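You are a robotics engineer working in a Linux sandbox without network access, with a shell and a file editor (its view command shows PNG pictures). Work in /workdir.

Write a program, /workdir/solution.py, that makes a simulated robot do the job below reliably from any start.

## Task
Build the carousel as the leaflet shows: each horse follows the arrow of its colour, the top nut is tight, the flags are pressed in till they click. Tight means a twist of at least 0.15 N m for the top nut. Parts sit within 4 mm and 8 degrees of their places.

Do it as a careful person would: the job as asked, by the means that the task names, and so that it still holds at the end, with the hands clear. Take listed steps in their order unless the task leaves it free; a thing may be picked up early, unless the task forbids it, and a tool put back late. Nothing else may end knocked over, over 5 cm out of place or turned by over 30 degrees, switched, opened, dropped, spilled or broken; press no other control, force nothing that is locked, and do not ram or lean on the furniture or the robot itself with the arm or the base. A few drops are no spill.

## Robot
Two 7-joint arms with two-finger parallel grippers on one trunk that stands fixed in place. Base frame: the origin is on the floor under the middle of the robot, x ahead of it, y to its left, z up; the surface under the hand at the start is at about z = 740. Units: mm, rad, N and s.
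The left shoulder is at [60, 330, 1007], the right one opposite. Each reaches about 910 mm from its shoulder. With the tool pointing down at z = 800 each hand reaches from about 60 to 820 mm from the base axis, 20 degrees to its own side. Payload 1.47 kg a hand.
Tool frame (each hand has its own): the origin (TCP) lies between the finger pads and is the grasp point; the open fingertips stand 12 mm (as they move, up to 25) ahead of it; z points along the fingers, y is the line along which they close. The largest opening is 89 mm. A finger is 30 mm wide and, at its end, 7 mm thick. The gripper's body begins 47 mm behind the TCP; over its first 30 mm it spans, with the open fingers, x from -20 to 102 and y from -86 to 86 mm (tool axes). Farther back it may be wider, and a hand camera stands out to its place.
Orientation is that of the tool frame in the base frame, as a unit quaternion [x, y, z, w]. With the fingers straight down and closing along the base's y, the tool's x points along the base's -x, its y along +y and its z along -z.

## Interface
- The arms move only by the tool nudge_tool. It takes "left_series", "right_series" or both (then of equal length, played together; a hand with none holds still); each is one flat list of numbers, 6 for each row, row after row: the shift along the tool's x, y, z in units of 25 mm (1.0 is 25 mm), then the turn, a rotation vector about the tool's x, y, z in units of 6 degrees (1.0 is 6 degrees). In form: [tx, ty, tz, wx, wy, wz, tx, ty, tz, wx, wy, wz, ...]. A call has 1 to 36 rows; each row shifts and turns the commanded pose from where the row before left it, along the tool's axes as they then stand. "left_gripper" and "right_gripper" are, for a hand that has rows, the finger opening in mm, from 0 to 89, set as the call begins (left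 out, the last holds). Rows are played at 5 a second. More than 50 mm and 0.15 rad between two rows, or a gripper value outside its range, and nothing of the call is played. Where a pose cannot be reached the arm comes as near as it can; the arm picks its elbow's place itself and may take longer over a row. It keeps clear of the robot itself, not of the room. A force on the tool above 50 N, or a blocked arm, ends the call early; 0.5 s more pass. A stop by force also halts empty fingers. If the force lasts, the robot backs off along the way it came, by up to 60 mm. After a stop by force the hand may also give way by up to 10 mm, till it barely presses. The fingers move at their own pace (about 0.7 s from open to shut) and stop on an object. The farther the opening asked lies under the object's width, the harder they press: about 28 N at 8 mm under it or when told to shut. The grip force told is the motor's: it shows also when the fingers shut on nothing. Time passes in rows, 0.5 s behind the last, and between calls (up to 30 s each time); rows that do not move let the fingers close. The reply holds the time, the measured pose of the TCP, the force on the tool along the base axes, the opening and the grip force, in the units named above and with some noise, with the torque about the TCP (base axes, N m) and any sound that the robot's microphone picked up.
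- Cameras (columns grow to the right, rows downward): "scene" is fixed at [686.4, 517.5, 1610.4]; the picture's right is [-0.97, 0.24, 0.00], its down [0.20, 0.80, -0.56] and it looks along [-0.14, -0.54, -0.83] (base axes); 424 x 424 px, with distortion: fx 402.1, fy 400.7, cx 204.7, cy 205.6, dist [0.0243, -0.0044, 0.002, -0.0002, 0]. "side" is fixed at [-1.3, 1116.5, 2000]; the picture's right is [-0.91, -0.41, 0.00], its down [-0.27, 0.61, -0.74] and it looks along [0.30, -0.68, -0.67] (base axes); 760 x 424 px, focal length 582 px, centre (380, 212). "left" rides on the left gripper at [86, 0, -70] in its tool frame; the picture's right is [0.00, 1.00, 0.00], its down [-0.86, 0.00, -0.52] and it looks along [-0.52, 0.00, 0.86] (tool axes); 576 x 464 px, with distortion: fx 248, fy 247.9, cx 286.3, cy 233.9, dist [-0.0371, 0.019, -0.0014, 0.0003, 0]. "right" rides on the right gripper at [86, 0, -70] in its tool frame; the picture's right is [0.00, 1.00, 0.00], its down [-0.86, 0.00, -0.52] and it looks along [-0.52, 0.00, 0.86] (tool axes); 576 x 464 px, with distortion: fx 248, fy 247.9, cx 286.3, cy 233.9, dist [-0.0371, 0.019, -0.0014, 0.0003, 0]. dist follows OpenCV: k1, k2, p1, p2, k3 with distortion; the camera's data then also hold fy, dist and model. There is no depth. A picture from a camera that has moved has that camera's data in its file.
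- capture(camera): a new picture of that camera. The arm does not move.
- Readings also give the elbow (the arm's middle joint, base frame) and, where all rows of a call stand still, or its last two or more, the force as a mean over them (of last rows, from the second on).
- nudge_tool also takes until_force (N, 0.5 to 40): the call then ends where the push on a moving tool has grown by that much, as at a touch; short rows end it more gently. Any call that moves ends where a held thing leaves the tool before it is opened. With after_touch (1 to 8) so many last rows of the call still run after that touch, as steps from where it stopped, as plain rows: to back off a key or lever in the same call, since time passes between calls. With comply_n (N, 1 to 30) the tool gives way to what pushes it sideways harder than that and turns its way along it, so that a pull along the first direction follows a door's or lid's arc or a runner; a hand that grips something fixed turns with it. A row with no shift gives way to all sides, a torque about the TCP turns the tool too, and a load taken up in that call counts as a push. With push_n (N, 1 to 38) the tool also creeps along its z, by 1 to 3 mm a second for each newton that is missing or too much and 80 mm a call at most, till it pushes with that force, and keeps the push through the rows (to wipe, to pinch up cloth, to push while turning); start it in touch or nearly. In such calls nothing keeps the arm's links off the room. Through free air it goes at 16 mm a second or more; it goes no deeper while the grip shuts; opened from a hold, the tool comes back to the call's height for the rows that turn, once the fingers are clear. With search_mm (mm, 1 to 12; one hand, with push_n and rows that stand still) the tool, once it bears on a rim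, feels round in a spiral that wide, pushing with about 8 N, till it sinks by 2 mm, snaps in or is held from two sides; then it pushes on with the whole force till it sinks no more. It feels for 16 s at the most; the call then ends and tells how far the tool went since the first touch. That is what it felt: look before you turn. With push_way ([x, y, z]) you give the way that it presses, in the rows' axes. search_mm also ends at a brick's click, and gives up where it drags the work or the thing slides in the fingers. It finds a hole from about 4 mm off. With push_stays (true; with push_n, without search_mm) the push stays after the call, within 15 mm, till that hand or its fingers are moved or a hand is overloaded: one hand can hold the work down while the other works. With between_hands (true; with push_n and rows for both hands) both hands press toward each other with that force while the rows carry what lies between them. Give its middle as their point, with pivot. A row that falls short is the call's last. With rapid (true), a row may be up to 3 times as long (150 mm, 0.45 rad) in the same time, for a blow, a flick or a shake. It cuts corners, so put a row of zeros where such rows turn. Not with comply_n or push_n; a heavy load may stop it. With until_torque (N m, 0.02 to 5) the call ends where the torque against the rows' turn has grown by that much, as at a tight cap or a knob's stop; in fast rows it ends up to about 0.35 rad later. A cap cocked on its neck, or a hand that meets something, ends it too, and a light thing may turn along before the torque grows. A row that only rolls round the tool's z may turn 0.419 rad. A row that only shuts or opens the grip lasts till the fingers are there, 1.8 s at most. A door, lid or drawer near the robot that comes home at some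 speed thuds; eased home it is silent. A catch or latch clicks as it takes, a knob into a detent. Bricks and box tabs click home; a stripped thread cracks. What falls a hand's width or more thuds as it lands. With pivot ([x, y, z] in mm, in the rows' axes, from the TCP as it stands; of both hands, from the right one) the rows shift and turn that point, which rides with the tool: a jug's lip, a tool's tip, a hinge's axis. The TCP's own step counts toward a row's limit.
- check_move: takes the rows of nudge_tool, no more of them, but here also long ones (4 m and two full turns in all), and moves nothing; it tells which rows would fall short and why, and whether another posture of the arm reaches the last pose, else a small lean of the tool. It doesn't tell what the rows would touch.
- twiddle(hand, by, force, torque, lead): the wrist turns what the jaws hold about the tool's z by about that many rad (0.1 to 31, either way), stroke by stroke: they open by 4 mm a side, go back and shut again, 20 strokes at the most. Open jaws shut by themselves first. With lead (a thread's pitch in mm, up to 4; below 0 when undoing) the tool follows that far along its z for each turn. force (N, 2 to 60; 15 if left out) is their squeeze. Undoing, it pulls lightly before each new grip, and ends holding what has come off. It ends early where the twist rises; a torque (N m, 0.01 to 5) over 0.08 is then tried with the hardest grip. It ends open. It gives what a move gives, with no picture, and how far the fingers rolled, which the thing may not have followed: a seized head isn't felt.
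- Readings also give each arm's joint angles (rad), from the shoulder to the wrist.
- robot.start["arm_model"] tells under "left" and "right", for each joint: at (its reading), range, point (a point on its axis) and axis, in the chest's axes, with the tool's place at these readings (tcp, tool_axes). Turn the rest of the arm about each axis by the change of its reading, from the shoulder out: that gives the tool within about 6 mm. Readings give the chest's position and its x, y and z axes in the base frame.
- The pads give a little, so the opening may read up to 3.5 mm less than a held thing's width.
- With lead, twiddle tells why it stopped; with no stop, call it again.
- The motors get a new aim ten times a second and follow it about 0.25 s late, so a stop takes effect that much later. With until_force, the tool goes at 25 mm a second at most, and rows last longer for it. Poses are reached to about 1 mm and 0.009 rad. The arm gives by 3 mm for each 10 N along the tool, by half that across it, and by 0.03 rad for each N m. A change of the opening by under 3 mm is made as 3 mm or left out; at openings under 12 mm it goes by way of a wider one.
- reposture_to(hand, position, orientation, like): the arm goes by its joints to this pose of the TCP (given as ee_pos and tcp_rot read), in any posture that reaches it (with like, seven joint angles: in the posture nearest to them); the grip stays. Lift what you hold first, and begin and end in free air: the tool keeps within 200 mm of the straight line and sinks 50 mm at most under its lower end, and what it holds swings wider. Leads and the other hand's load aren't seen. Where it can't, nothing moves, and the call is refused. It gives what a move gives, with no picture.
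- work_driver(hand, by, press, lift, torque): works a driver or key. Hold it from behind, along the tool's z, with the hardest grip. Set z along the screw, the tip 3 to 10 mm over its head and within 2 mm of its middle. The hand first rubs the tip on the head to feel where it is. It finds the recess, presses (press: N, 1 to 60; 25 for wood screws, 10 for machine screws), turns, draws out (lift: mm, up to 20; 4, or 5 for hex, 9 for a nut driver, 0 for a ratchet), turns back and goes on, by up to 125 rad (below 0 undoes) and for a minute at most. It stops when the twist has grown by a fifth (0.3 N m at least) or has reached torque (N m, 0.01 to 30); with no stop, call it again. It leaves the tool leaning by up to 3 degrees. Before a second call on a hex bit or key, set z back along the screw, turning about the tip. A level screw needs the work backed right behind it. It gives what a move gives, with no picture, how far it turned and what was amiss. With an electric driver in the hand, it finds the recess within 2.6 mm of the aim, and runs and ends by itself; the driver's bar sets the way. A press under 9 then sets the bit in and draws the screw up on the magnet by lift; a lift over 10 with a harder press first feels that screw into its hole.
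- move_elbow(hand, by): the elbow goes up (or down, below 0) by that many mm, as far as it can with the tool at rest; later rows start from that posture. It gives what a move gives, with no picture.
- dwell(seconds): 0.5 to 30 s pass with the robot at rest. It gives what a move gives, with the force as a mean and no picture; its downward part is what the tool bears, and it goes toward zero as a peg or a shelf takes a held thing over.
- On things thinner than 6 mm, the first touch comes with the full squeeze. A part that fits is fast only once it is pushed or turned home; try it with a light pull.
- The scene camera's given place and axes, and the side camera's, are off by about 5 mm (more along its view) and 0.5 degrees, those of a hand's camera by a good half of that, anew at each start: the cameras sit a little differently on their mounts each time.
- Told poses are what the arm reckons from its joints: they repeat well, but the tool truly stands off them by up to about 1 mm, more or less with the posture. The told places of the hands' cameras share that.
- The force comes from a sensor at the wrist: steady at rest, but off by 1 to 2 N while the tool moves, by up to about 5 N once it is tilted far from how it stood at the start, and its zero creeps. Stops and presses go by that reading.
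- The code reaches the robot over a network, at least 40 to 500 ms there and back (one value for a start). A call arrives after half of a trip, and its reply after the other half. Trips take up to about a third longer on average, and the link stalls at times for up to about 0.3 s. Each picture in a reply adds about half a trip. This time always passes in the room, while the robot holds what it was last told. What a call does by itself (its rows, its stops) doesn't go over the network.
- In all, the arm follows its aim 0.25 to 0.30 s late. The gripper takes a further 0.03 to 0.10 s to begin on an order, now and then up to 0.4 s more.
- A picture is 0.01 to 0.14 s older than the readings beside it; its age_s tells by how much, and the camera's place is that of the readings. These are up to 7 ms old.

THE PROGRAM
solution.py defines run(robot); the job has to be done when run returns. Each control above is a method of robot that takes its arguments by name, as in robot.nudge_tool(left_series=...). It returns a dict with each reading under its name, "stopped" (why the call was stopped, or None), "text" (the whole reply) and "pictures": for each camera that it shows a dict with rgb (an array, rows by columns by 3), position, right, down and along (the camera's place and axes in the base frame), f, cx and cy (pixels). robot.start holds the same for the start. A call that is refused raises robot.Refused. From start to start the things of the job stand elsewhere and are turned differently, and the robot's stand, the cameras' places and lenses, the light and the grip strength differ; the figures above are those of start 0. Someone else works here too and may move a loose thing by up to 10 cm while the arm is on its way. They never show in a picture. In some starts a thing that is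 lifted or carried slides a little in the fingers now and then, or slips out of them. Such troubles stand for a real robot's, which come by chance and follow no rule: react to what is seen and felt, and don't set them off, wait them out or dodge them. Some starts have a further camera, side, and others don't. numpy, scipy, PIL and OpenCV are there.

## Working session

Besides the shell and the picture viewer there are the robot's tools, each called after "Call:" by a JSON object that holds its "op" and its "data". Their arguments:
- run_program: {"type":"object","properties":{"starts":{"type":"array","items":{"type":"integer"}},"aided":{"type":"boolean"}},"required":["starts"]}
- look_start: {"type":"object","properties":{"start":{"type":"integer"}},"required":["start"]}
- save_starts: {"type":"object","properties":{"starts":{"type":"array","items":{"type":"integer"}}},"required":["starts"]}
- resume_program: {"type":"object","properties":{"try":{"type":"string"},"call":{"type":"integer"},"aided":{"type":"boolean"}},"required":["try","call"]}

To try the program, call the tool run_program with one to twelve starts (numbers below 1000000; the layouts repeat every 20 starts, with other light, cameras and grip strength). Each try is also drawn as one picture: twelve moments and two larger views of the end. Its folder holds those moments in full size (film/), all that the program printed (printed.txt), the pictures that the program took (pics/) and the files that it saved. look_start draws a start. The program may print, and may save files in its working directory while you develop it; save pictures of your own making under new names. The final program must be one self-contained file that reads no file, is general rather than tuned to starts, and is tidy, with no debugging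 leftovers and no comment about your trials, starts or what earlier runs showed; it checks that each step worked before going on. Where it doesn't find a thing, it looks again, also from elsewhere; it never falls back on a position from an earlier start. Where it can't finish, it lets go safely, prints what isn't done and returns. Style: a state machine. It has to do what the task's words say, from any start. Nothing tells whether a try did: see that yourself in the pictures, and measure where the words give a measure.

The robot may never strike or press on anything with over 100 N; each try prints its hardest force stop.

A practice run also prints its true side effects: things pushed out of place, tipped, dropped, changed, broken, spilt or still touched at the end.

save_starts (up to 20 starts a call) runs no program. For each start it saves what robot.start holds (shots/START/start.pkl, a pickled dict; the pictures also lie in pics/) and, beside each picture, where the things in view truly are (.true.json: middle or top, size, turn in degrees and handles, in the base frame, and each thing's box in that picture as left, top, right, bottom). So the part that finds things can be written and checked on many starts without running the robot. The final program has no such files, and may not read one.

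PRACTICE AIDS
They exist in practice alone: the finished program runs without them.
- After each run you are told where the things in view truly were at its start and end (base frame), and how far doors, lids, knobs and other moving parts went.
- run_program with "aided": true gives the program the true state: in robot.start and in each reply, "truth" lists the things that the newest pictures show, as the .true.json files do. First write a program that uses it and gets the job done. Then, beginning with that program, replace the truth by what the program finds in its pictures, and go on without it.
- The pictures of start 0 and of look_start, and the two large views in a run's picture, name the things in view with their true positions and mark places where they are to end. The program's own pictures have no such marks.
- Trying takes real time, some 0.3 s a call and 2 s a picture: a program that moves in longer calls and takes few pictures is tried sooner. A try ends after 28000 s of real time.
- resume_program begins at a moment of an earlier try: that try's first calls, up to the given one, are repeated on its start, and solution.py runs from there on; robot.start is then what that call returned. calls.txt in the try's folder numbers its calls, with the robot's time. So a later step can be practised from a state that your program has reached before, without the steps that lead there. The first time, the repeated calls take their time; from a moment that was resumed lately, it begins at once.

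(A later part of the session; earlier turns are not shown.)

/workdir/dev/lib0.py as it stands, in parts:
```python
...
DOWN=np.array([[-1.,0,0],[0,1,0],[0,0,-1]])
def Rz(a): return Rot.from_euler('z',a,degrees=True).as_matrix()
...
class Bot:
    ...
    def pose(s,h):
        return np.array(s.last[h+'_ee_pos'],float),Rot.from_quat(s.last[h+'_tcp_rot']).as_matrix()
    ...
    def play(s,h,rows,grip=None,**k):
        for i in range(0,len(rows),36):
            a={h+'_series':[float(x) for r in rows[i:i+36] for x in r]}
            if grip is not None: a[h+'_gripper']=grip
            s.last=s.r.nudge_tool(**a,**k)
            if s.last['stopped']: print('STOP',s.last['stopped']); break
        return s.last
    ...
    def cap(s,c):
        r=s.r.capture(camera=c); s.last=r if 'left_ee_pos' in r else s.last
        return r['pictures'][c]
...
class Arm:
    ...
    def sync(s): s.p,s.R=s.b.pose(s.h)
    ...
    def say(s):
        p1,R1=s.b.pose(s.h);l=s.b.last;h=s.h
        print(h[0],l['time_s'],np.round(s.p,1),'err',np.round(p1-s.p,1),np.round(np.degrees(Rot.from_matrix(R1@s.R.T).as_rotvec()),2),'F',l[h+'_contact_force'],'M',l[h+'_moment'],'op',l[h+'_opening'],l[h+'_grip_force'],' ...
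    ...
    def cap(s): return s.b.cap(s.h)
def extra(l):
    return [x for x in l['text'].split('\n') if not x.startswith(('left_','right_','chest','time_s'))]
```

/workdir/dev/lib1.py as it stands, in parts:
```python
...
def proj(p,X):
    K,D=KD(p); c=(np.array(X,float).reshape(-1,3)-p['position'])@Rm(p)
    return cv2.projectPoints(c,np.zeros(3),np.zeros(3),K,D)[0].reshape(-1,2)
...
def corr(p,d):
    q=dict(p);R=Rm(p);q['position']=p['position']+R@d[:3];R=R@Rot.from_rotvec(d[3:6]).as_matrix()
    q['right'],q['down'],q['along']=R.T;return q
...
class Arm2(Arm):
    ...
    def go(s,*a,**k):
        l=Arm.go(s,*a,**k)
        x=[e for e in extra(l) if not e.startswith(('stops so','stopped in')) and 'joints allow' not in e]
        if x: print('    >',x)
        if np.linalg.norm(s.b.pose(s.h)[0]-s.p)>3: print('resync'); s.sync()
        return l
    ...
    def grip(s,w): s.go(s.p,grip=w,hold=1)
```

View /workdir/v/a.png

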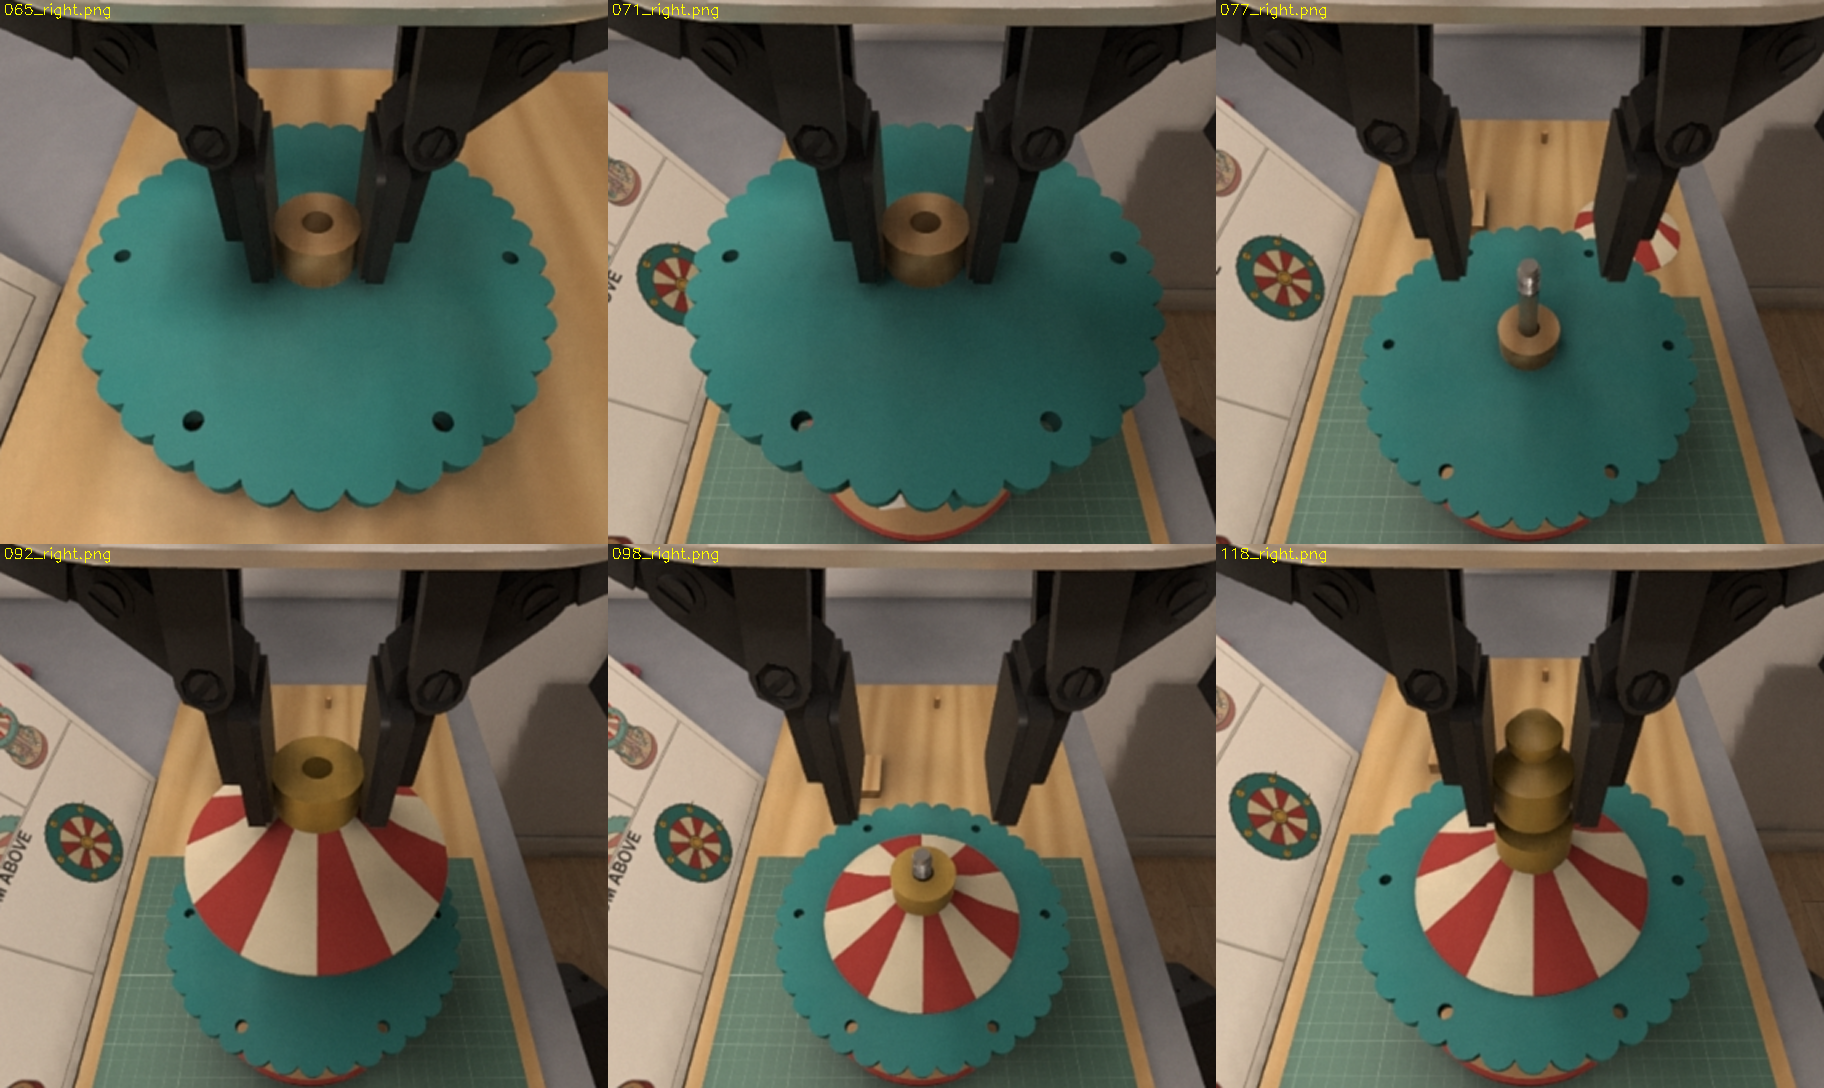

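```bash
cd /workdir; cat > dev/e7.py <<'E'
def run(robot):
    b=Bot(robot); L=Arm2(b,'left'); R=Arm2(b,'right')
    for i in range(5):
        b.last=l=robot.twiddle(hand='right',by=12.5,lead=1.25,force=15)
        R.sync(); R.say(); print(extra(l),[k for k in l if not k.startswith(('left_','right_','chest'))],l['right_joint angles'],l['right_tcp_rot'])
        R.cap()
        if l['stopped']: break
E
cat dev/lib0.py dev/lib1.py dev/st12.py dev/e7.py > solution.py
```

```text
(no output)
```

Call:
{"op": "resume_program", "data": {"try": "runs/007_start12", "call": 99}}

```text
start 12: the program ran to its end; ended at 376 s after 10 calls; force stops 0; side effects: none; picture: runs/008_start12/film.png
truly, at the start (base frame, mm): striped column middle [578.0, -305.0, 793.0], turned -90.0 degrees; pink horse middle [483.0, 335.0, 800.0], turned -90.0 degrees; white horse middle [568.0, 255.0, 800.0], turned -90.0 degrees; teal horse middle [483.0, 255.0, 800.0], turned -90.0 degrees; pink horse middle [483.0, 175.0, 800.0], turned -90.0 degrees; white horse middle [568.0, 335.0, 800.0], turned -90.0 degrees; teal horse middle [568.0, 175.0, 800.0], turned -90.0 degrees; canopy disc middle [663.0, -185.0, 772.0], turned -90.0 degrees; striped roof middle [503.0, -165.0, 770.0], turned -90.0 degrees; top nut middle [488.0, -290.0, 766.0], turned 90.0 degrees; flag peg middle [658.0, 343.0, 774.0], turned -90.0 degrees; flag peg middle [658.0, 301.0, 774.0], turned -90.0 degrees; flag peg middle [658.0, 259.0, 774.0], turned -90.0 degrees; flag peg middle [658.0, 217.0, 774.0], turned -90.0 degrees; flag peg middle [658.0, 175.0, 774.0], turned -90.0 degrees; flag peg middle [658.0, 133.0, 774.0], turned -90.0 degrees
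truly, at the end (base frame, mm): striped column middle [594.0, 20.0, 812.0], turned 101.0 degrees; pink horse middle [483.0, 335.0, 800.0], turned -90.0 degrees; white horse middle [568.0, 255.0, 800.0], turned -90.0 degrees; teal horse middle [483.0, 255.0, 800.0], turned -90.0 degrees; pink horse middle [483.0, 175.0, 800.0], turned -90.0 degrees; white horse middle [568.0, 335.0, 800.0], turned -90.0 degrees; teal horse middle [568.0, 175.0, 800.0], turned -90.0 degrees; canopy disc middle [595.0, 20.0, 867.0], turned 85.0 degrees; striped roof middle [595.0, 20.0, 885.0], turned 85.0 degrees; top nut middle [595.0, 20.0, 923.0], turned 100.0 degrees; flag peg middle [658.0, 343.0, 774.0], turned -90.0 degrees; flag peg middle [658.0, 301.0, 774.0], turned -90.0 degrees; flag peg middle [658.0, 259.0, 774.0], turned -90.0 degrees; flag peg middle [658.0, 217.0, 774.0], turned -90.0 degrees; flag peg middle [658.0, 175.0, 774.0], turned -90.0 degrees; flag peg middle [658.0, 133.0, 774.0], turned -90.0 degrees
r 168.2 [597.   18.1 938.7] err [0. 0. 0.] [0. 0. 0.] F [0.2, 0.2, 0.1] M [-0.01, 0.03, 0.02] op 38.1 0.0 el [229.0, -194.9, 1212.0]
['fingers rolled: 12.497', 'strokes: 5'] ['stopped', 'text', 'time_s', 'fingers rolled', 'strokes', 'pictures'] [0.724, 0.639, -0.222, 1.239, 0.127, 1.279, 2.016] [0.73, -0.684, 0.004, 0.003]
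r 218.0 [596.4  18.2 935.8] err [0. 0. 0.] [0. 0. 0.] F [0.0, 0.2, 0.1] M [-0.02, 0.0, 0.01] op 38.1 0.0 el [234.0, -199.1, 1209.0]
['fingers rolled: 12.497', 'strokes: 5'] ['stopped', 'text', 'time_s', 'fingers rolled', 'strokes', 'pictures'] [0.686, 0.648, -0.162, 1.227, 0.094, 1.292, 1.969] [0.752, -0.659, 0.002, 0.009]
r 267.3 [596.2  17.6 933.4] err [0. 0. 0.] [0. 0. 0.] F [-0.1, 0.5, -0.1] M [-0.06, -0.03, 0.0] op 38.1 0.1 el [236.0, -198.9, 1208.0]
['fingers rolled: 12.497', 'strokes: 5'] ['stopped', 'text', 'time_s', 'fingers rolled', 'strokes', 'pictures'] [0.674, 0.654, -0.145, 1.22, 0.079, 1.299, 1.922] [0.77, -0.638, 0.002, 0.013]
r 326.5 [595.5  19.5 932.6] err [0. 0. 0.] [0. 0. 0.] F [-0.1, 0.4, -0.3] M [-0.04, -0.02, 0.01] op 37.6 0.1 el [239.0, -201.0, 1207.1]
['fingers rolled: 12.497', 'strokes: 7'] ['stopped', 'text', 'time_s', 'fingers rolled', 'strokes', 'pictures'] [0.649, 0.658, -0.103, 1.211, 0.051, 1.302, 1.702] [0.839, -0.543, 0.001, 0.015]
r 375.6 [595.6  20.3 932.4] err [0. 0. 0.] [0. 0. 0.] F [-0.5, 0.0, -0.3] M [0.01, -0.08, 0.0] op 37.2 0.0 el [242.1, -199.9, 1203.0]
['fingers rolled: 12.497', 'strokes: 5'] ['stopped', 'text', 'time_s', 'fingers rolled', 'strokes', 'pictures'] [0.641, 0.674, -0.089, 1.182, 0.04, 1.328, 1.639] [0.858, -0.513, -0.002, 0.021]
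```

```bash
cd /workdir; cat > dev/e8.py <<'E'
def run(robot):
    b=Bot(robot); L=Arm2(b,'left'); R=Arm2(b,'right')
    c=np.array([597.5,18.9]); psi=-90
    def yaw(): 
        M=b.pose('right')[1]; return np.degrees(np.arctan2(-M[1,0],-M[0,0]))
    def roll(deg,step,**k):
        n=int(np.ceil(abs(deg)/step)); l=b.play('right',[[0,0,0,0,0,deg/n/6]]*n,**k); R.sync(); R.say(); print('   yaw',round(yaw(),1),l['right_joint angles'][6],[e for e in extra(l) if 'allow' not in e]); return l
    z=None
    for i in range(9):
        l=roll(210 if i==0 else 310,12,push_n=10,until_torque=0.2)
        if l['stopped']:
            b.last=robot.dwell(seconds=1); R.say()
            l=roll(20,1,push_n=15,until_torque=0.1)
            b.last=robot.dwell(seconds=1); R.say()
            break
        z=R.p[2]; R.grip(33); R.sync()
        back=(10-yaw())%360
        roll(-back,23)
        R.go(np.r_[c,z+0.5],Rz(10)@DOWN); R.grip(0); R.sync()
    R.grip(40); R.go(R.p+[0,0,50]); R.cap()
E
cat dev/lib0.py dev/lib1.py dev/st12.py dev/e8.py > solution.py
```

```text
(no output)
```

Call:
{"op": "resume_program", "data": {"try": "runs/007_start12", "call": 99}}

```text
start 12: the program ran to its end; ended at 250 s after 48 calls; force stops 0; side effects: none; picture: runs/009_start12/film.png
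truly, at the start (base frame, mm): striped column middle [578.0, -305.0, 793.0], turned -90.0 degrees; pink horse middle [483.0, 335.0, 800.0], turned -90.0 degrees; white horse middle [568.0, 255.0, 800.0], turned -90.0 degrees; teal horse middle [483.0, 255.0, 800.0], turned -90.0 degrees; pink horse middle [483.0, 175.0, 800.0], turned -90.0 degrees; white horse middle [568.0, 335.0, 800.0], turned -90.0 degrees; teal horse middle [568.0, 175.0, 800.0], turned -90.0 degrees; canopy disc middle [663.0, -185.0, 772.0], turned -90.0 degrees; striped roof middle [503.0, -165.0, 770.0], turned -90.0 degrees; top nut middle [488.0, -290.0, 766.0], turned 90.0 degrees; flag peg middle [658.0, 343.0, 774.0], turned -90.0 degrees; flag peg middle [658.0, 301.0, 774.0], turned -90.0 degrees; flag peg middle [658.0, 259.0, 774.0], turned -90.0 degrees; flag peg middle [658.0, 217.0, 774.0], turned -90.0 degrees; flag peg middle [658.0, 175.0, 774.0], turned -90.0 degrees; flag peg middle [658.0, 133.0, 774.0], turned -90.0 degrees
truly, at the end (base frame, mm): striped column middle [654.0, -67.0, 812.0], turned -119.0 degrees; pink horse middle [483.0, 335.0, 800.0], turned -90.0 degrees; white horse middle [568.0, 255.0, 800.0], turned -90.0 degrees; teal horse middle [483.0, 255.0, 800.0], turned -90.0 degrees; pink horse middle [483.0, 175.0, 800.0], turned -90.0 degrees; white horse middle [568.0, 335.0, 800.0], turned -90.0 degrees; teal horse middle [568.0, 175.0, 800.0], turned -90.0 degrees; canopy disc middle [654.0, -68.0, 867.0], turned -123.0 degrees; striped roof middle [654.0, -68.0, 885.0], turned -54.0 degrees; top nut middle [653.0, -68.0, 923.0], turned -141.0 degrees; flag peg middle [658.0, 343.0, 774.0], turned -90.0 degrees; flag peg middle [658.0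, 301.0, 774.0], turned -90.0 degrees; flag peg middle [658.0, 259.0, 774.0], turned -90.0 degrees; flag peg middle [658.0, 217.0, 774.0], turned -90.0 degrees; flag peg middle [658.0, 175.0, 774.0], turned -90.0 degrees; flag peg middle [658.0, 133.0, 774.0], turned -90.0 degrees
F [-1.0, -0.2, 10.4] M [-0.09, 0.08, 0.07] op 24.8 27.7 el [226.1, -190.1, 1210.1]
   yaw 59.6 2.574 []
r 211.0 [599.6  18.1 929.7] err [ 0.  -0.1 -0.1] [0. 0. 0.] F [-0.2, 0.3, 0.1] M [-0.04, -0.03, 0.0] op 33.7 0.1 el [226.1, -190.1, 1210.1]
r 214.5 [597.6  18.5 920.4] err [0. 0. 0.] [0. 0. 0.] F [0.2, 0.0, -0.1] M [0.0, 0.02, 0.0] op 33.7 0.1 el [277.9, -263.0, 1198.1]
   yaw 10.1 -2.522 []
r 215.3 [597.5  18.9 930.2] err [-0.8  0.2 -0.3] [-0.01  0.11 -0.02] F [-0.1, 0.3, -0.2] M [-0.03, -0.02, 0.0] op 33.7 0.1 el [277.0, -262.0, 1199.1]
r 216.5 [597.5  18.9 930.2] err [-0.3 -0.2  0.1] [-0.11 -0.01 -0.02] F [1.1, -0.6, 0.5] M [-0.01, -0.02, 0.01] op 24.8 28.0 el [277.0, -262.0, 1199.1]
r 225.1 [596.8  22.6 929.3] err [0. 0. 0.] [0. 0. 0.] F [-1.1, 2.4, 8.6] M [0.04, -0.13, 0.06] op 24.0 28.4 el [225.9, -189.0, 1209.9]
   yaw 60.3 2.573 []
r 226.8 [596.8  22.6 929.3] err [ 0.   0.  -0.1] [-0.16  0.04 -0.  ] F [0.0, 0.1, 0.0] M [0.0, -0.01, 0.01] op 33.2 0.0 el [225.1, -188.9, 1211.1]
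r 230.2 [597.4  19.1 921.2] err [0. 0. 0.] [0. 0. 0.] F [-0.3, 0.0, 0.2] M [0.0, -0.05, 0.01] op 33.2 0.0 el [278.1, -262.9, 1199.0]
   yaw 9.6 -2.51 []
r 231.2 [597.5  18.9 929.8] err [-0.2  0.2 -0.3] [ 0.19  0.48 -0.02] F [-0.1, 0.3, -0.2] M [-0.05, -0.03, 0.01] op 33.2 0.1 el [278.0, -262.0, 1198.2]
r 232.6 [597.5  18.9 929.8] err [-0.2  0.2 -0.3] [ 0.19  0.48 -0.02] F [-0.2, 0.4, -0.2] M [-0.06, -0.03, 0.0] op 0.0 21.1 el [278.0, -262.0, 1198.2]
r 240.4 [600.8  19.8 887.6] err [0. 0. 0.] [0. 0. 0.] F [3.9, 1.6, 11.5] M [-0.18, 0.0, 0.12] op 0.0 22.0 el [229.2, -181.1, 1201.1]
   yaw 59.9 2.553 []
r 242.2 [600.8  19.8 887.6] err [-0.6  0.8  0.1] [ 0.    0.   -0.16] F [-0.9, 1.7, 1.0] M [-0.04, -0.02, 0.01] op 32.8 0.1 el [229.2, -181.1, 1201.1]
r 245.7 [597.6  19.4 878.3] err [0. 0. 0.] [0. 0. 0.] F [-0.2, 1.2, -0.2] M [-0.04, -0.01, 0.01] op 32.8 0.0 el [288.2, -266.0, 1187.0]
   yaw 10.6 -2.503 []
r 246.5 [597.5  18.9 888.1] err [-0.5 -0.3 -0.2] [-0.24  0.09 -0.24] F [-0.2, 0.1, -0.1] M [0.0, -0.03, 0.0] op 32.8 0.0 el [285.0, -265.1, 1190.1]
r 247.9 [597.5  18.9 888.1] err [-0.5 -0.2 -0.2] [-0.24  0.09 -0.24] F [-0.2, 0.2, -0.1] M [-0.01, -0.02, 0.0] op 0.0 22.7 el [285.0, -265.1, 1190.1]
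r 249.3 [597.   18.7 887.9] err [0. 0. 0.] [0. 0. 0.] F [-0.2, 0.2, 0.0] M [-0.01, -0.03, 0.01] op 40.0 0.0 el [285.0, -265.1, 1190.1]
r 250.3 [597.   18.7 937.9] err [-1.2 -0.5 -0.1] [ 0.13 -0.22  0.11] F [-0.1, 0.1, -0.4] M [0.01, -0.01, 0.01] op 40.0 0.1 el [275.9, -263.9, 1200.9]
```

```bash
cd /workdir; head -16 runs/009*/printed.txt | cut -c1-150
```

```text
r 131.4 [598.2  19.5 939.6] err [0. 0. 0.] [0. 0. 0.] F [-1.0, -1.8, 10.3] M [-0.08, 0.05, 0.01] op 24.8 27.9 el [220.1, -180.0, 1207.9]
   yaw 60.1 2.531 []
r 133.1 [598.2  19.5 939.6] err [-0.1  0.   0. ] [ 0.   0.  -0.1] F [0.2, 0.2, 0.3] M [-0.02, 0.03, 0.01] op 33.2 0.1 el [219.0, -180.0, 1208.9]
r 136.5 [597.1  19.5 931.8] err [0. 0. 0.] [0. 0. 0.] F [-0.1, 0.2, 0.3] M [-0.02, -0.01, 0.01] op 33.2 0.0 el [268.9, -253.9, 1205.0]
   yaw 10.0 -2.56 []
r 137.3 [597.5  18.9 940.1] err [ 0.1 -1.3  0.1] [-0.35  0.08 -0.24] F [0.1, 0.1, 0.0] M [0.0, 0.01, 0.01] op 33.2 0.3 el [268.9, -252.1, 1204.0]
r 138.5 [597.5  18.9 940.1] err [-0.3 -0.4  0.2] [-0.35  0.08 -0.24] F [-0.3, 2.1, 0.1] M [0.05, 0.03, 0.01] op 24.8 27.6 el [268.9, -252.1, 1204.0]
r 144.3 [598.6  17.6 937.1] err [0. 0. 0.] [0. 0. 0.] F [-2.4, -0.8, 10.2] M [-0.04, 0.05, 0.02] op 24.8 28.1 el [222.9, -185.1, 1209.9]
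   yaw 60.1 2.546 []
r 146.0 [598.6  17.6 937.1] err [ 0.  -0.1  0. ] [ 0.  -0.  -0.1] F [0.0, 0.3, 0.2] M [-0.03, 0.01, 0.0] op 33.7 0.0 el [222.1, -185.0, 1210.0]
r 149.4 [597.8  17.9 928.9] err [0. 0. 0.] [0. 0. 0.] F [0.2, 0.4, 0.2] M [-0.04, 0.02, 0.0] op 33.7 0.0 el [272.9, -256.9, 1202.0]
   yaw 10.2 -2.546 []
r 150.2 [597.5  18.9 937.6] err [-0.6  0.6  0. ] [ 0.23  0.02 -0.02] F [-0.1, 0.2, 0.1] M [-0.02, -0.01, 0.01] op 33.7 0.1 el [272.1, -257.0, 1203.0]
r 151.4 [597.5  18.9 937.6] err [-0.4  0.1  0. ] [ 0.23  0.02 -0.02] F [0.6, -1.6, 0.1] M [-0.04, -0.02, 0.0] op 24.0 28.2 el [272.1, -257.0, 1203.0]
r 157.2 [597.3  20.2 935.4] err [0. 0. 0.] [0. 0. 0.] F [-3.8, -3.3, 10.0] M [0.0, 0.01, 0.02] op 24.0 28.6 el [225.0, -187.1, 1210.0]
   yaw 59.9 2.562 []
```

```bash
cd /workdir; sed -n 17,50p runs/009*/printed.txt | grep -v "^   yaw.*\[\]" | cut -c1-130; ls runs/009*/film
```

```text
r 158.8 [597.3  20.2 935.4] err [0.7 0.2 0. ] [-0.16  0.04 -0.  ] F [0.2, 0.5, 0.1] M [-0.06, 0.02, 0.01] op 33.2 0.0 el [225.1, -
r 162.3 [597.2  19.1 927.7] err [0. 0. 0.] [0. 0. 0.] F [0.2, 0.5, 0.2] M [-0.07, 0.02, 0.01] op 33.2 0.0 el [275.0, -260.0, 1200.
r 163.1 [597.5  18.9 935.9] err [-0.3 -0.1  0.1] [ 0.1   0.12 -0.24] F [0.4, 0.3, 0.0] M [-0.04, 0.04, 0.01] op 33.2 0.1 el [274.0
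r 164.3 [597.5  18.9 935.9] err [-0.4  0.6  0.7] [ 0.22  0.13 -0.24] F [-0.3, 2.6, 0.8] M [0.02, 0.06, 0.01] op 24.5 28.1 el [274.
r 170.1 [599.3  18.6 934. ] err [0. 0. 0.] [0. 0. 0.] F [-1.0, 0.2, 10.4] M [0.02, 0.1, 0.04] op 24.5 27.9 el [224.0, -189.1, 1211
r 171.7 [599.3  18.6 934. ] err [ 0.1 -0.1  0.1] [-0.  -0.   0.1] F [0.1, 0.5, 0.1] M [-0.07, 0.02, 0.02] op 33.2 0.0 el [224.0, -
r 175.1 [597.1  19.2 925.3] err [0. 0. 0.] [0. 0. 0.] F [-0.2, 0.2, -0.1] M [0.01, -0.03, 0.01] op 33.2 0.1 el [275.9, -260.9, 120
r 175.9 [597.5  18.9 934.5] err [-0.5 -0.2  0.4] [ 0.32  0.26 -0.24] F [0.1, 0.4, -0.2] M [-0.05, 0.02, 0.0] op 33.2 0.1 el [275.0
r 177.2 [597.5  18.9 934.5] err [-0.4  0.2  0.6] [ 0.32  0.26 -0.13] F [-0.5, 2.2, 0.1] M [-0.02, 0.01, 0.01] op 24.8 28.5 el [275
r 183.0 [600.   15.5 932.3] err [0. 0. 0.] [0. 0. 0.] F [-2.5, -3.3, 9.4] M [0.0, 0.1, 0.03] op 24.5 28.2 el [226.0, -190.0, 1211.
r 184.6 [600.   15.5 932.3] err [ 0.  -0.1  0.1] [ 0.06 -0.1   0.  ] F [0.1, 0.3, 0.3] M [-0.03, 0.02, 0.01] op 33.2 0.2 el [226.1
r 188.0 [597.3  18.8 923.8] err [0. 0. 0.] [0. 0. 0.] F [0.2, 0.4, -0.2] M [-0.04, 0.03, 0.0] op 33.2 0.0 el [277.0, -262.0, 1198.
r 188.8 [597.5  18.9 932.8] err [0.5 0.2 0.3] [-0.01  0.11 -0.24] F [0.3, 0.2, -0.3] M [-0.01, 0.04, 0.0] op 33.2 0.1 el [276.0, -
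r 190.0 [597.5  18.9 932.8] err [ 0.3 -0.4  0.4] [-0.12  0.1  -0.24] F [0.3, -1.0, 0.0] M [-0.1, -0.01, 0.01] op 24.0 27.9 el [275
r 195.8 [597.2  20.5 930.6] err [0. 0. 0.] [0. 0. 0.] F [-4.1, -1.3, 9.7] M [-0.05, 0.01, 0.02] op 24.0 28.0 el [226.0, -190.1, 12
r 197.7 [597.2  20.5 930.6] err [0. 0. 0.] [0. 0. 0.] F [0.1, 0.3, 0.2] M [-0.03, 0.01, 0.0] op 33.2 0.1 el [225.0, -190.3, 1211.0
r 201.1 [597.7  19.1 922.8] err [0. 0. 0.] [0. 0. 0.] F [0.4, 0.4, 0.2] M [-0.06, 0.05, 0.01] op 33.2 0.1 el [278.2, -262.0, 1197.
r 201.9 [597.5  18.9 931.1] err [0.  0.  0.5] [ 0.11  0.01 -0.36] F [0.0, 0.3, -0.1] M [-0.02, 0.0, 0.0] op 33.2 0.0 el [276.1, -2
r 203.2 [597.5  18.9 931.1] err [-0.3  1.2  1.2] [ 0.34  0.03 -0.36] F [-0.5, 3.0, 1.4] M [-0.03, 0.04, -0.01] op 24.5 27.6 el [27
r 209.4 [599.6  18.1 929.7] err [0. 0. 0.] [0. 0. 0.] F [-1.0, -0.2, 10.4] M [-0.09, 0.08, 0.07] op 24.8 27.7 el [226.1, -190.1, 1
r 211.0 [599.6  18.1 929.7] err [ 0.  -0.1 -0.1] [0. 0. 0.] F [-0.2, 0.3, 0.1] M [-0.04, -0.03, 0.0] op 33.7 0.1 el [226.1, -190.1
r 214.5 [597.6  18.5 920.4] err [0. 0. 0.] [0. 0. 0.] F [0.2, 0.0, -0.1] M [0.0, 0.02, 0.0] op 33.7 0.1 el [277.9, -263.0, 1198.1]
r 215.3 [597.5  18.9 930.2] err [-0.8  0.2 -0.3] [-0.01  0.11 -0.02] F [-0.1, 0.3, -0.2] M [-0.03, -0.02, 0.0] op 33.7 0.1 el [277
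r 216.5 [597.5  18.9 930.2] err [-0.3 -0.2  0.1] [-0.11 -0.01 -0.02] F [1.1, -0.6, 0.5] M [-0.01, -0.02, 0.01] op 24.8 28.0 el [27
r 225.1 [596.8  22.6 929.3] err [0. 0. 0.] [0. 0. 0.] F [-1.1, 2.4, 8.6] M [0.04, -0.13, 0.06] op 24.0 28.4 el [225.9, -189.0, 120
00_127s.png
01_127s.png
02_137s.png
03_144s.png
04_157s.png
05_170s.png
06_183s.png
07_196s.png
08_209s.png
09_225s.png
10_240s.png
11_250s.png
```

View /workdir/runs/009_start12/film.png

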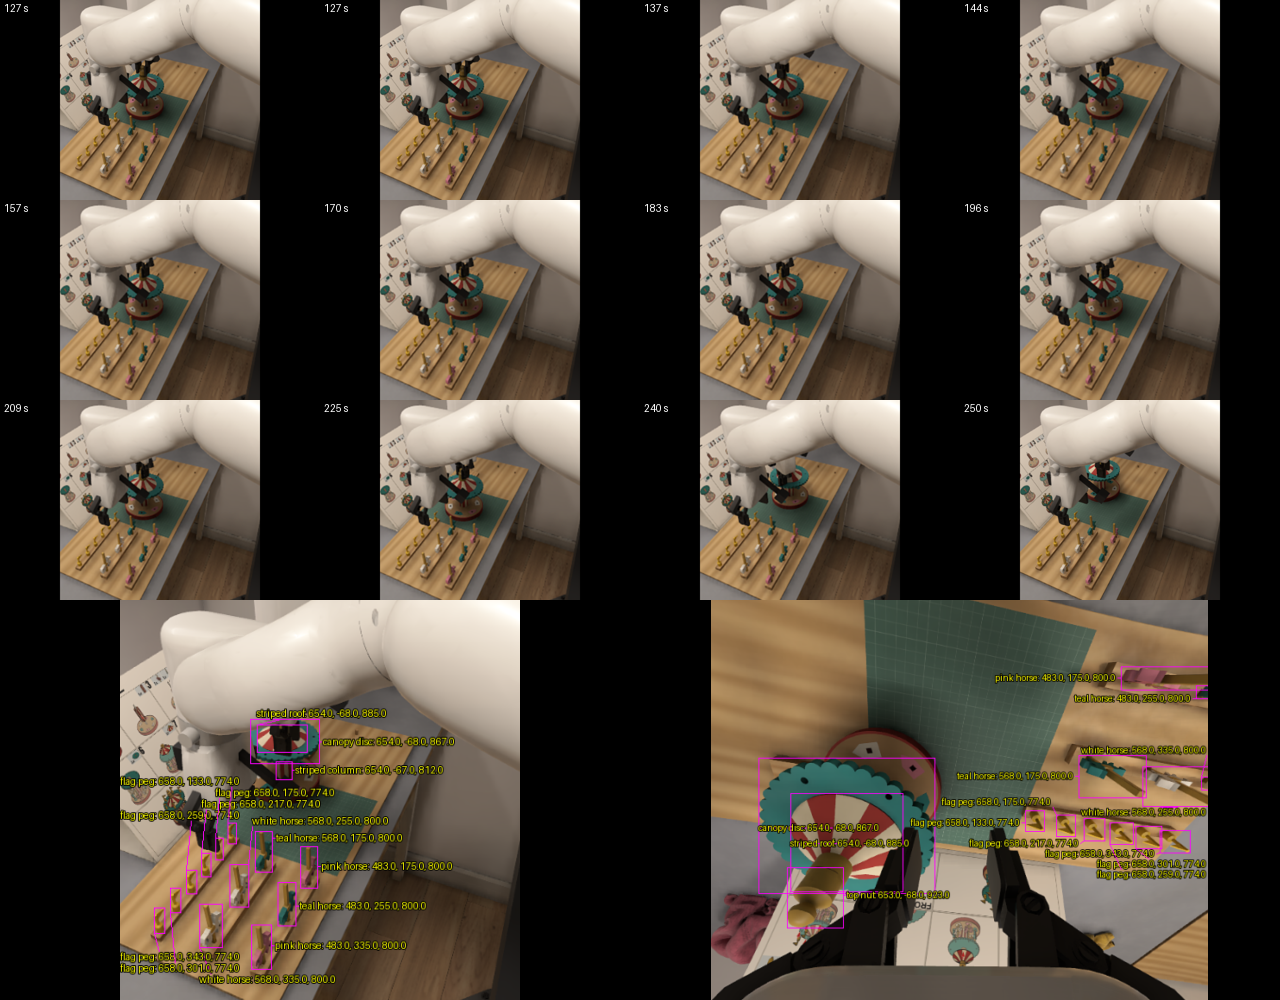

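```bash
cd /workdir; grep -E " (203|209|216)\.[0-9] s" runs/009*/calls.txt; cat > dev/e9.py <<'E'
def run(robot):
    b=Bot(robot); L=Arm2(b,'left'); R=Arm2(b,'right')
    def yaw(): 
        M=b.pose('right')[1]; return np.degrees(np.arctan2(-M[1,0],-M[0,0]))
    def disc():
        p=corr(R.cap(),np.array([1.8732, -0.5747, -2.408, -0.0002, 0.0014, -0.0057]))
        a=np.radians(np.arange(0,360,0.5)); out=[]
        for r,z in((64,864),(42,872)):
            uv=proj(p,np.c_[597.5+r*np.cos(a),19+r*np.sin(a),a*0+z]).astype(np.float32)
            g=cv2.remap(p['rgb'],uv[None,:,0],uv[None,:,1],1)[0].astype(float)
            near=np.cos(a-np.radians(yaw()+180))>0.5
            g=g[:,1] if r==42 else np.linalg.norm(g-np.median(g[near],0),axis=1)
            out.append(round(np.degrees(np.angle(((g-g[near].mean())*near*np.exp(6j*a)).sum()))/6,1))
        return out
    def roll(deg,step,**k):
        n=int(np.ceil(abs(deg)/step)); l=b.play('right',[[0,0,0,0,0,deg/n/6]]*n,**k); R.sync(); print(l['time_s'],k,R.p,'F',l['right_contact_force'],'M',l['right_moment'],'yaw',round(yaw(),1),l['right_opening'],disc(),[e for e in extra(l) if 'allow' not in e]); return l
    print(disc())
    for f in (10,10,10,10,20,20,20,20,30,30,30,30):
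        roll(10,2,push_n=f)
        if b.last['right_moment'][2]>0.35: break
E
cat dev/lib0.py dev/lib1.py dev/st12.py dev/e9.py > solution.py
```

```text
129 203.2 s nudge_tool
130 209.4 s nudge_tool
134 216.5 s nudge_tool
```

Call:
{"op": "resume_program", "data": {"try": "runs/009_start12", "call": 134}}

```text
start 12: the program ran to its end; ended at 238 s after 25 calls; force stops 0; side effects: carousel roof is still touched; carousel finial is still touched; picture: runs/010_start12/film.png
truly, at the start (base frame, mm): striped column middle [578.0, -305.0, 793.0], turned -90.0 degrees; pink horse middle [483.0, 335.0, 800.0], turned -90.0 degrees; white horse middle [568.0, 255.0, 800.0], turned -90.0 degrees; teal horse middle [483.0, 255.0, 800.0], turned -90.0 degrees; pink horse middle [483.0, 175.0, 800.0], turned -90.0 degrees; white horse middle [568.0, 335.0, 800.0], turned -90.0 degrees; teal horse middle [568.0, 175.0, 800.0], turned -90.0 degrees; canopy disc middle [663.0, -185.0, 772.0], turned -90.0 degrees; striped roof middle [503.0, -165.0, 770.0], turned -90.0 degrees; top nut middle [488.0, -290.0, 766.0], turned 90.0 degrees; flag peg middle [658.0, 343.0, 774.0], turned -90.0 degrees; flag peg middle [658.0, 301.0, 774.0], turned -90.0 degrees; flag peg middle [658.0, 259.0, 774.0], turned -90.0 degrees; flag peg middle [658.0, 217.0, 774.0], turned -90.0 degrees; flag peg middle [658.0, 175.0, 774.0], turned -90.0 degrees; flag peg middle [658.0, 133.0, 774.0], turned -90.0 degrees
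truly, at the end (base frame, mm): striped column middle [601.0, 22.0, 812.0], turned -91.0 degrees; pink horse middle [483.0, 335.0, 800.0], turned -90.0 degrees; white horse middle [568.0, 255.0, 800.0], turned -90.0 degrees; teal horse middle [483.0, 255.0, 800.0], turned -90.0 degrees; pink horse middle [483.0, 175.0, 800.0], turned -90.0 degrees; white horse middle [568.0, 335.0, 800.0], turned -90.0 degrees; teal horse middle [568.0, 175.0, 800.0], turned -90.0 degrees; canopy disc middle [601.0, 22.0, 867.0], turned -100.0 degrees; striped roof middle [602.0, 21.0, 884.0], turned -31.0 degrees; top nut middle [601.0, 21.0, 923.0], turned 55.0 degrees; flag peg middle [658.0, 343.0, 774.0], turned -90.0 degrees; flag peg middle [658.0, 301.0, 774.0], turned -90.0 degrees; flag peg middle [658.0, 259.0, 774.0], turned -90.0 degrees; flag peg middle [658.0, 217.0, 774.0], turned -90.0 degrees; flag peg middle [658.0, 175.0, 774.0], turned -90.0 degrees; flag peg middle [658.0, 133.0, 774.0], turned -90.0 degrees
[np.float64(0.8), np.float64(-29.4)]
218.2 {'push_n': 10} [597.3  19.6 930.1] F [-3.8, -3.9, 11.0] M [-0.07, -0.06, 0.02] yaw 0.1 24.5 [np.float64(-3.2), np.float64(29.0)] []
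219.9 {'push_n': 10} [597.3  20.1 929.9] F [-1.9, -1.5, 8.9] M [-0.02, -0.07, 0.04] yaw -9.9 24.5 [np.float64(-7.6), np.float64(27.5)] []
221.7 {'push_n': 10} [597.5  20.6 930. ] F [-1.0, -1.4, 9.9] M [-0.09, -0.02, 0.04] yaw -20.0 24.5 [np.float64(-7.2), np.float64(26.8)] []
223.4 {'push_n': 10} [597.8  21.  930. ] F [-1.1, 0.1, 10.0] M [-0.07, 0.0, 0.03] yaw -29.8 24.5 [np.float64(-14.5), np.float64(26.1)] []
225.1 {'push_n': 20} [598.   21.6 929.4] F [-4.0, -2.9, 19.5] M [-0.02, 0.02, 0.04] yaw -40.1 24.5 [np.float64(-29.0), np.float64(24.3)] []
226.8 {'push_n': 20} [598.5  22.  929.3] F [-1.8, -1.2, 20.3] M [-0.18, 0.03, 0.07] yaw -50.1 24.5 [np.float64(21.7), np.float64(21.1)] []
228.6 {'push_n': 20} [599.   22.4 929.3] F [-1.5, -0.9, 19.7] M [-0.2, 0.06, 0.07] yaw -59.9 24.5 [np.float64(11.8), np.float64(19.6)] []
230.3 {'push_n': 20} [599.5  22.6 929.3] F [1.0, 0.5, 19.3] M [-0.19, 0.09, 0.07] yaw -69.8 24.5 [np.float64(5.6), np.float64(18.7)] []
232.2 {'push_n': 30} [600.1  22.5 929.3] F [-2.1, -2.0, 29.5] M [-0.28, 0.34, 0.07] yaw -79.9 24.5 [np.float64(-1.3), np.float64(17.9)] []
234.1 {'push_n': 30} [600.6  22.7 929. ] F [-1.9, -2.0, 29.2] M [-0.18, 0.12, 0.0] yaw -90.2 24.5 [np.float64(-5.4), np.float64(19.3)] []
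235.8 {'push_n': 30} [601.   22.7 928.7] F [0.0, -1.1, 28.9] M [-0.06, 0.05, 0.13] yaw -100.1 24.5 [np.float64(-9.9), np.float64(12.6)] []
237.5 {'push_n': 30} [601.6  22.7 928.7] F [-0.4, -1.3, 30.0] M [0.02, 0.08, 0.15] yaw -109.9 24.0 [np.float64(-9.1), np.float64(11.3)] []
```

```bash
cd /workdir; cat > dev/e10.py <<'E'
def run(robot):
    b=Bot(robot); L=Arm2(b,'left'); R=Arm2(b,'right')
    c=np.array([597.5,18.9])
    def yaw(): 
        M=b.pose('right')[1]; return np.degrees(np.arctan2(-M[1,0],-M[0,0]))
    def tr():
        l=robot.capture(camera='right'); return {t['name'][-4:]:(t['centre'],t['yaw']) for t in l['truth'] if t['name'] in('top nut','canopy disc')}
    def roll(deg,step,lead=0,see=True,**k):
        n=int(np.ceil(abs(deg)/step)); l=b.play('right',[[0,0,lead*deg/360/n/25,0,0,deg/n/6]]*n,**k); R.sync()
        if see: print(l['time_s'],k,R.p,'F',l['right_contact_force'],'M',l['right_moment'][2],'yaw',round(yaw(),1),l['right_opening'],tr(),[e for e in extra(l) if 'allow' not in e])
        return l
    roll(200,22,1.25); z=941.8+3-200/360*1.25
    def regrip(z):
        R.go(R.p,grip=40,hold=1,say=False); R.go(np.r_[c,z+3],say=False)
        roll(-((10-yaw())%360),23,see=False)
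        R.go(np.r_[c,z],Rz(10)@DOWN,say=False); R.go(R.p,grip=0,hold=1,say=False)
    for i in range(6):
        regrip(z); roll(310,22,1.25); z-=310/360*1.25
    regrip(z)
    for i in range(20):
        l=roll(15,3,push_n=20)
        if l['right_moment'][2]>0.3: break
E
cat dev/lib0.py dev/lib1.py dev/st12.py dev/e10.py > solution.py
```

```text
(no output)
```

Call:
{"op": "resume_program", "data": {"try": "runs/007_start12", "call": 99, "aided": true}}

```text
start 12: the program ran to its end; ended at 244 s after 89 calls; force stops 0; side effects: carousel roof is still touched; carousel finial is still touched; picture: runs/011_start12/film.png
truly, at the start (base frame, mm): striped column middle [578.0, -305.0, 793.0], turned -90.0 degrees; pink horse middle [483.0, 335.0, 800.0], turned -90.0 degrees; white horse middle [568.0, 255.0, 800.0], turned -90.0 degrees; teal horse middle [483.0, 255.0, 800.0], turned -90.0 degrees; pink horse middle [483.0, 175.0, 800.0], turned -90.0 degrees; white horse middle [568.0, 335.0, 800.0], turned -90.0 degrees; teal horse middle [568.0, 175.0, 800.0], turned -90.0 degrees; canopy disc middle [663.0, -185.0, 772.0], turned -90.0 degrees; striped roof middle [503.0, -165.0, 770.0], turned -90.0 degrees; top nut middle [488.0, -290.0, 766.0], turned 90.0 degrees; flag peg middle [658.0, 343.0, 774.0], turned -90.0 degrees; flag peg middle [658.0, 301.0, 774.0], turned -90.0 degrees; flag peg middle [658.0, 259.0, 774.0], turned -90.0 degrees; flag peg middle [658.0, 217.0, 774.0], turned -90.0 degrees; flag peg middle [658.0, 175.0, 774.0], turned -90.0 degrees; flag peg middle [658.0, 133.0, 774.0], turned -90.0 degrees
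truly, at the end (base frame, mm): striped column middle [600.0, 24.0, 812.0], turned 35.0 degrees; pink horse middle [483.0, 335.0, 800.0], turned -90.0 degrees; white horse middle [568.0, 255.0, 800.0], turned -90.0 degrees; teal horse middle [483.0, 255.0, 800.0], turned -90.0 degrees; pink horse middle [483.0, 175.0, 800.0], turned -90.0 degrees; white horse middle [568.0, 335.0, 800.0], turned -90.0 degrees; teal horse middle [568.0, 175.0, 800.0], turned -90.0 degrees; canopy disc middle [601.0, 24.0, 867.0], turned 7.0 degrees; striped roof middle [601.0, 24.0, 884.0], turned 6.0 degrees; top nut middle [600.0, 24.0, 923.0], turned -130.0 degrees; flag peg middle [658.0, 343.0, 774.0], turned -90.0 degrees; flag peg middle [658.0, 301.0, 774.0], turned -90.0 degrees; flag peg middle [658.0, 259.0, 774.0], turned -90.0 degrees; flag peg middle [658.0, 217.0, 774.0], turned -90.0 degrees; flag peg middle [658.0, 175.0, 774.0], turned -90.0 degrees; flag peg middle [658.0, 133.0, 774.0], turned -90.0 degrees
': ([598.0, 22.0, 923.0], 96.0)} []
219.8 {'push_n': 20} [598.8  19.3 929.9] F [-3.9, -3.9, 19.2] M 0.08 yaw -80.1 24.0 {'disc': ([598.0, 22.0, 867.0], 44.0), ' nut': ([599.0, 22.0, 923.0], 81.0)} []
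221.5 {'push_n': 20} [598.7  19.6 929.7] F [-5.8, -5.7, 19.5] M 0.05 yaw -94.9 24.0 {'disc': ([599.0, 23.0, 867.0], 43.0), ' nut': ([599.0, 22.0, 923.0], 66.0)} []
223.3 {'push_n': 20} [598.7  20.2 929.5] F [-6.5, -5.6, 20.1] M 0.08 yaw -110.1 24.0 {'disc': ([599.0, 23.0, 867.0], 42.0), ' nut': ([599.0, 23.0, 923.0], 51.0)} []
225.0 {'push_n': 20} [598.5  21.  929.3] F [-6.4, -4.7, 19.6] M 0.05 yaw -124.7 24.0 {'disc': ([599.0, 24.0, 867.0], 41.0), ' nut': ([599.0, 23.0, 923.0], 36.0)} []
226.8 {'push_n': 20} [598.4  21.4 929.1] F [-6.3, -4.3, 19.8] M 0.09 yaw -139.9 24.0 {'disc': ([599.0, 24.0, 867.0], 40.0), ' nut': ([599.0, 23.0, 923.0], 21.0)} []
228.5 {'push_n': 20} [598.4  21.5 929. ] F [-5.8, -2.4, 19.0] M 0.08 yaw -154.9 24.0 {'disc': ([600.0, 24.0, 867.0], 39.0), ' nut': ([600.0, 23.0, 923.0], 6.0)} []
230.2 {'push_n': 20} [598.5  21.9 928.9] F [-5.7, -2.6, 20.1] M 0.08 yaw -170.0 24.0 {'disc': ([600.0, 24.0, 867.0], 37.0), ' nut': ([600.0, 24.0, 923.0], -9.0)} []
232.1 {'push_n': 20} [598.9  22.5 929.1] F [-3.7, -0.7, 19.8] M 0.08 yaw 175.5 24.0 {'disc': ([600.0, 24.0, 867.0], 37.0), ' nut': ([600.0, 24.0, 923.0], -24.0)} []
233.8 {'push_n': 20} [599.1  22.7 929.1] F [-3.0, 1.2, 19.4] M 0.11 yaw 160.2 24.0 {'disc': ([600.0, 24.0, 867.0], 35.0), ' nut': ([600.0, 24.0, 923.0], -39.0)} []
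235.6 {'push_n': 20} [599.4  22.9 929. ] F [-3.7, 0.3, 20.5] M 0.08 yaw 145.4 24.0 {'disc': ([600.0, 24.0, 867.0], 34.0), ' nut': ([600.0, 24.0, 923.0], -54.0)} []
237.3 {'push_n': 20} [599.4  23.2 929. ] F [-0.7, 2.2, 18.6] M 0.12 yaw 130.5 24.5 {'disc': ([600.0, 24.0, 867.0], 23.0), ' nut': ([600.0, 24.0, 923.0], -69.0)} []
239.0 {'push_n': 20} [599.7  23.2 929.1] F [-0.4, 2.2, 20.1] M 0.13 yaw 115.3 24.5 {'disc': ([600.0, 24.0, 867.0], 20.0), ' nut': ([600.0, 24.0, 923.0], -85.0)} []
240.7 {'push_n': 20} [600.1  23.2 928.9] F [-0.1, 1.7, 20.3] M 0.11 yaw 100.4 24.5 {'disc': ([600.0, 24.0, 867.0], 18.0), ' nut': ([600.0, 24.0, 923.0], -100.0)} []
242.5 {'push_n': 20} [600.3  23.2 928.9] F [-1.1, 1.6, 20.2] M 0.09 yaw 85.5 24.5 {'disc': ([600.0, 24.0, 867.0], 17.0), ' nut': ([600.0, 24.0, 923.0], -115.0)} []
244.2 {'push_n': 20} [600.5  23.1 928.8] F [-0.7, 0.3, 20.5] M 0.1 yaw 70.3 24.5 {'disc': ([601.0, 24.0, 867.0], 7.0), ' nut': ([600.0, 24.0, 923.0], -130.0)} []
```

```bash
cd /workdir; head -9 runs/011*/printed.txt | cut -c1-220
```

```text
129.8 {} [595.8  20.2 940.1] F [-2.2, 0.7, 1.0] M 0.02 yaw 70.4 24.8 {'disc': ([595.0, 21.0, 868.0], -97.0), ' nut': ([595.0, 21.0, 930.0], -109.0)} []
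141.2 {} [598.1  17.4 942.6] F [-0.4, -2.7, 2.9] M 0.01 yaw 59.2 24.8 {'disc': ([597.0, 18.0, 867.0], -112.0), ' nut': ([597.0, 17.0, 928.0], -59.0)} []
152.6 {} [596.8  19.4 941.6] F [-1.3, -0.9, 0.2] M 0.03 yaw 59.4 24.5 {'disc': ([596.0, 20.0, 868.0], -130.0), ' nut': ([596.0, 20.0, 928.0], -9.0)} []
164.1 {} [598.   16.9 941. ] F [-0.2, -2.2, 2.8] M 0.0 yaw 59.5 24.5 {'disc': ([597.0, 17.0, 867.0], -142.0), ' nut': ([597.0, 17.0, 926.0], 40.0)} []
176.3 {} [597.4  18.8 939.3] F [-0.5, -0.4, 0.3] M 0.0 yaw 59.6 24.8 {'disc': ([597.0, 20.0, 868.0], -158.0), ' nut': ([597.0, 19.0, 926.0], 90.0)} []
188.7 {} [598.1  17.5 939.1] F [0.2, -2.1, 2.2] M 0.02 yaw 59.2 24.5 {'disc': ([598.0, 18.0, 868.0], -170.0), ' nut': ([597.0, 18.0, 925.0], 137.0)} []
201.1 {} [597.7  19.2 936.5] F [-0.1, 1.0, 0.2] M 0.02 yaw 59.7 24.8 {'disc': ([597.0, 19.0, 867.0], 52.0), ' nut': ([597.0, 20.0, 924.0], -174.0)} []
211.2 {'push_n': 20} [599.   20.1 931.9] F [-4.7, -3.7, 15.3] M 0.02 yaw -5.2 24.0 {'disc': ([598.0, 21.0, 867.0], 51.0), ' nut': ([598.0, 21.0, 924.0], 157.0)} []
213.0 {'push_n': 20} [599.4  19.7 930.6] F [-3.9, -4.1, 19.4] M 0.03 yaw -20.3 24.0 {'disc': ([598.0, 21.0, 868.0], 50.0), ' nut': ([598.0, 21.0, 924.0], 141.0)} []
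```

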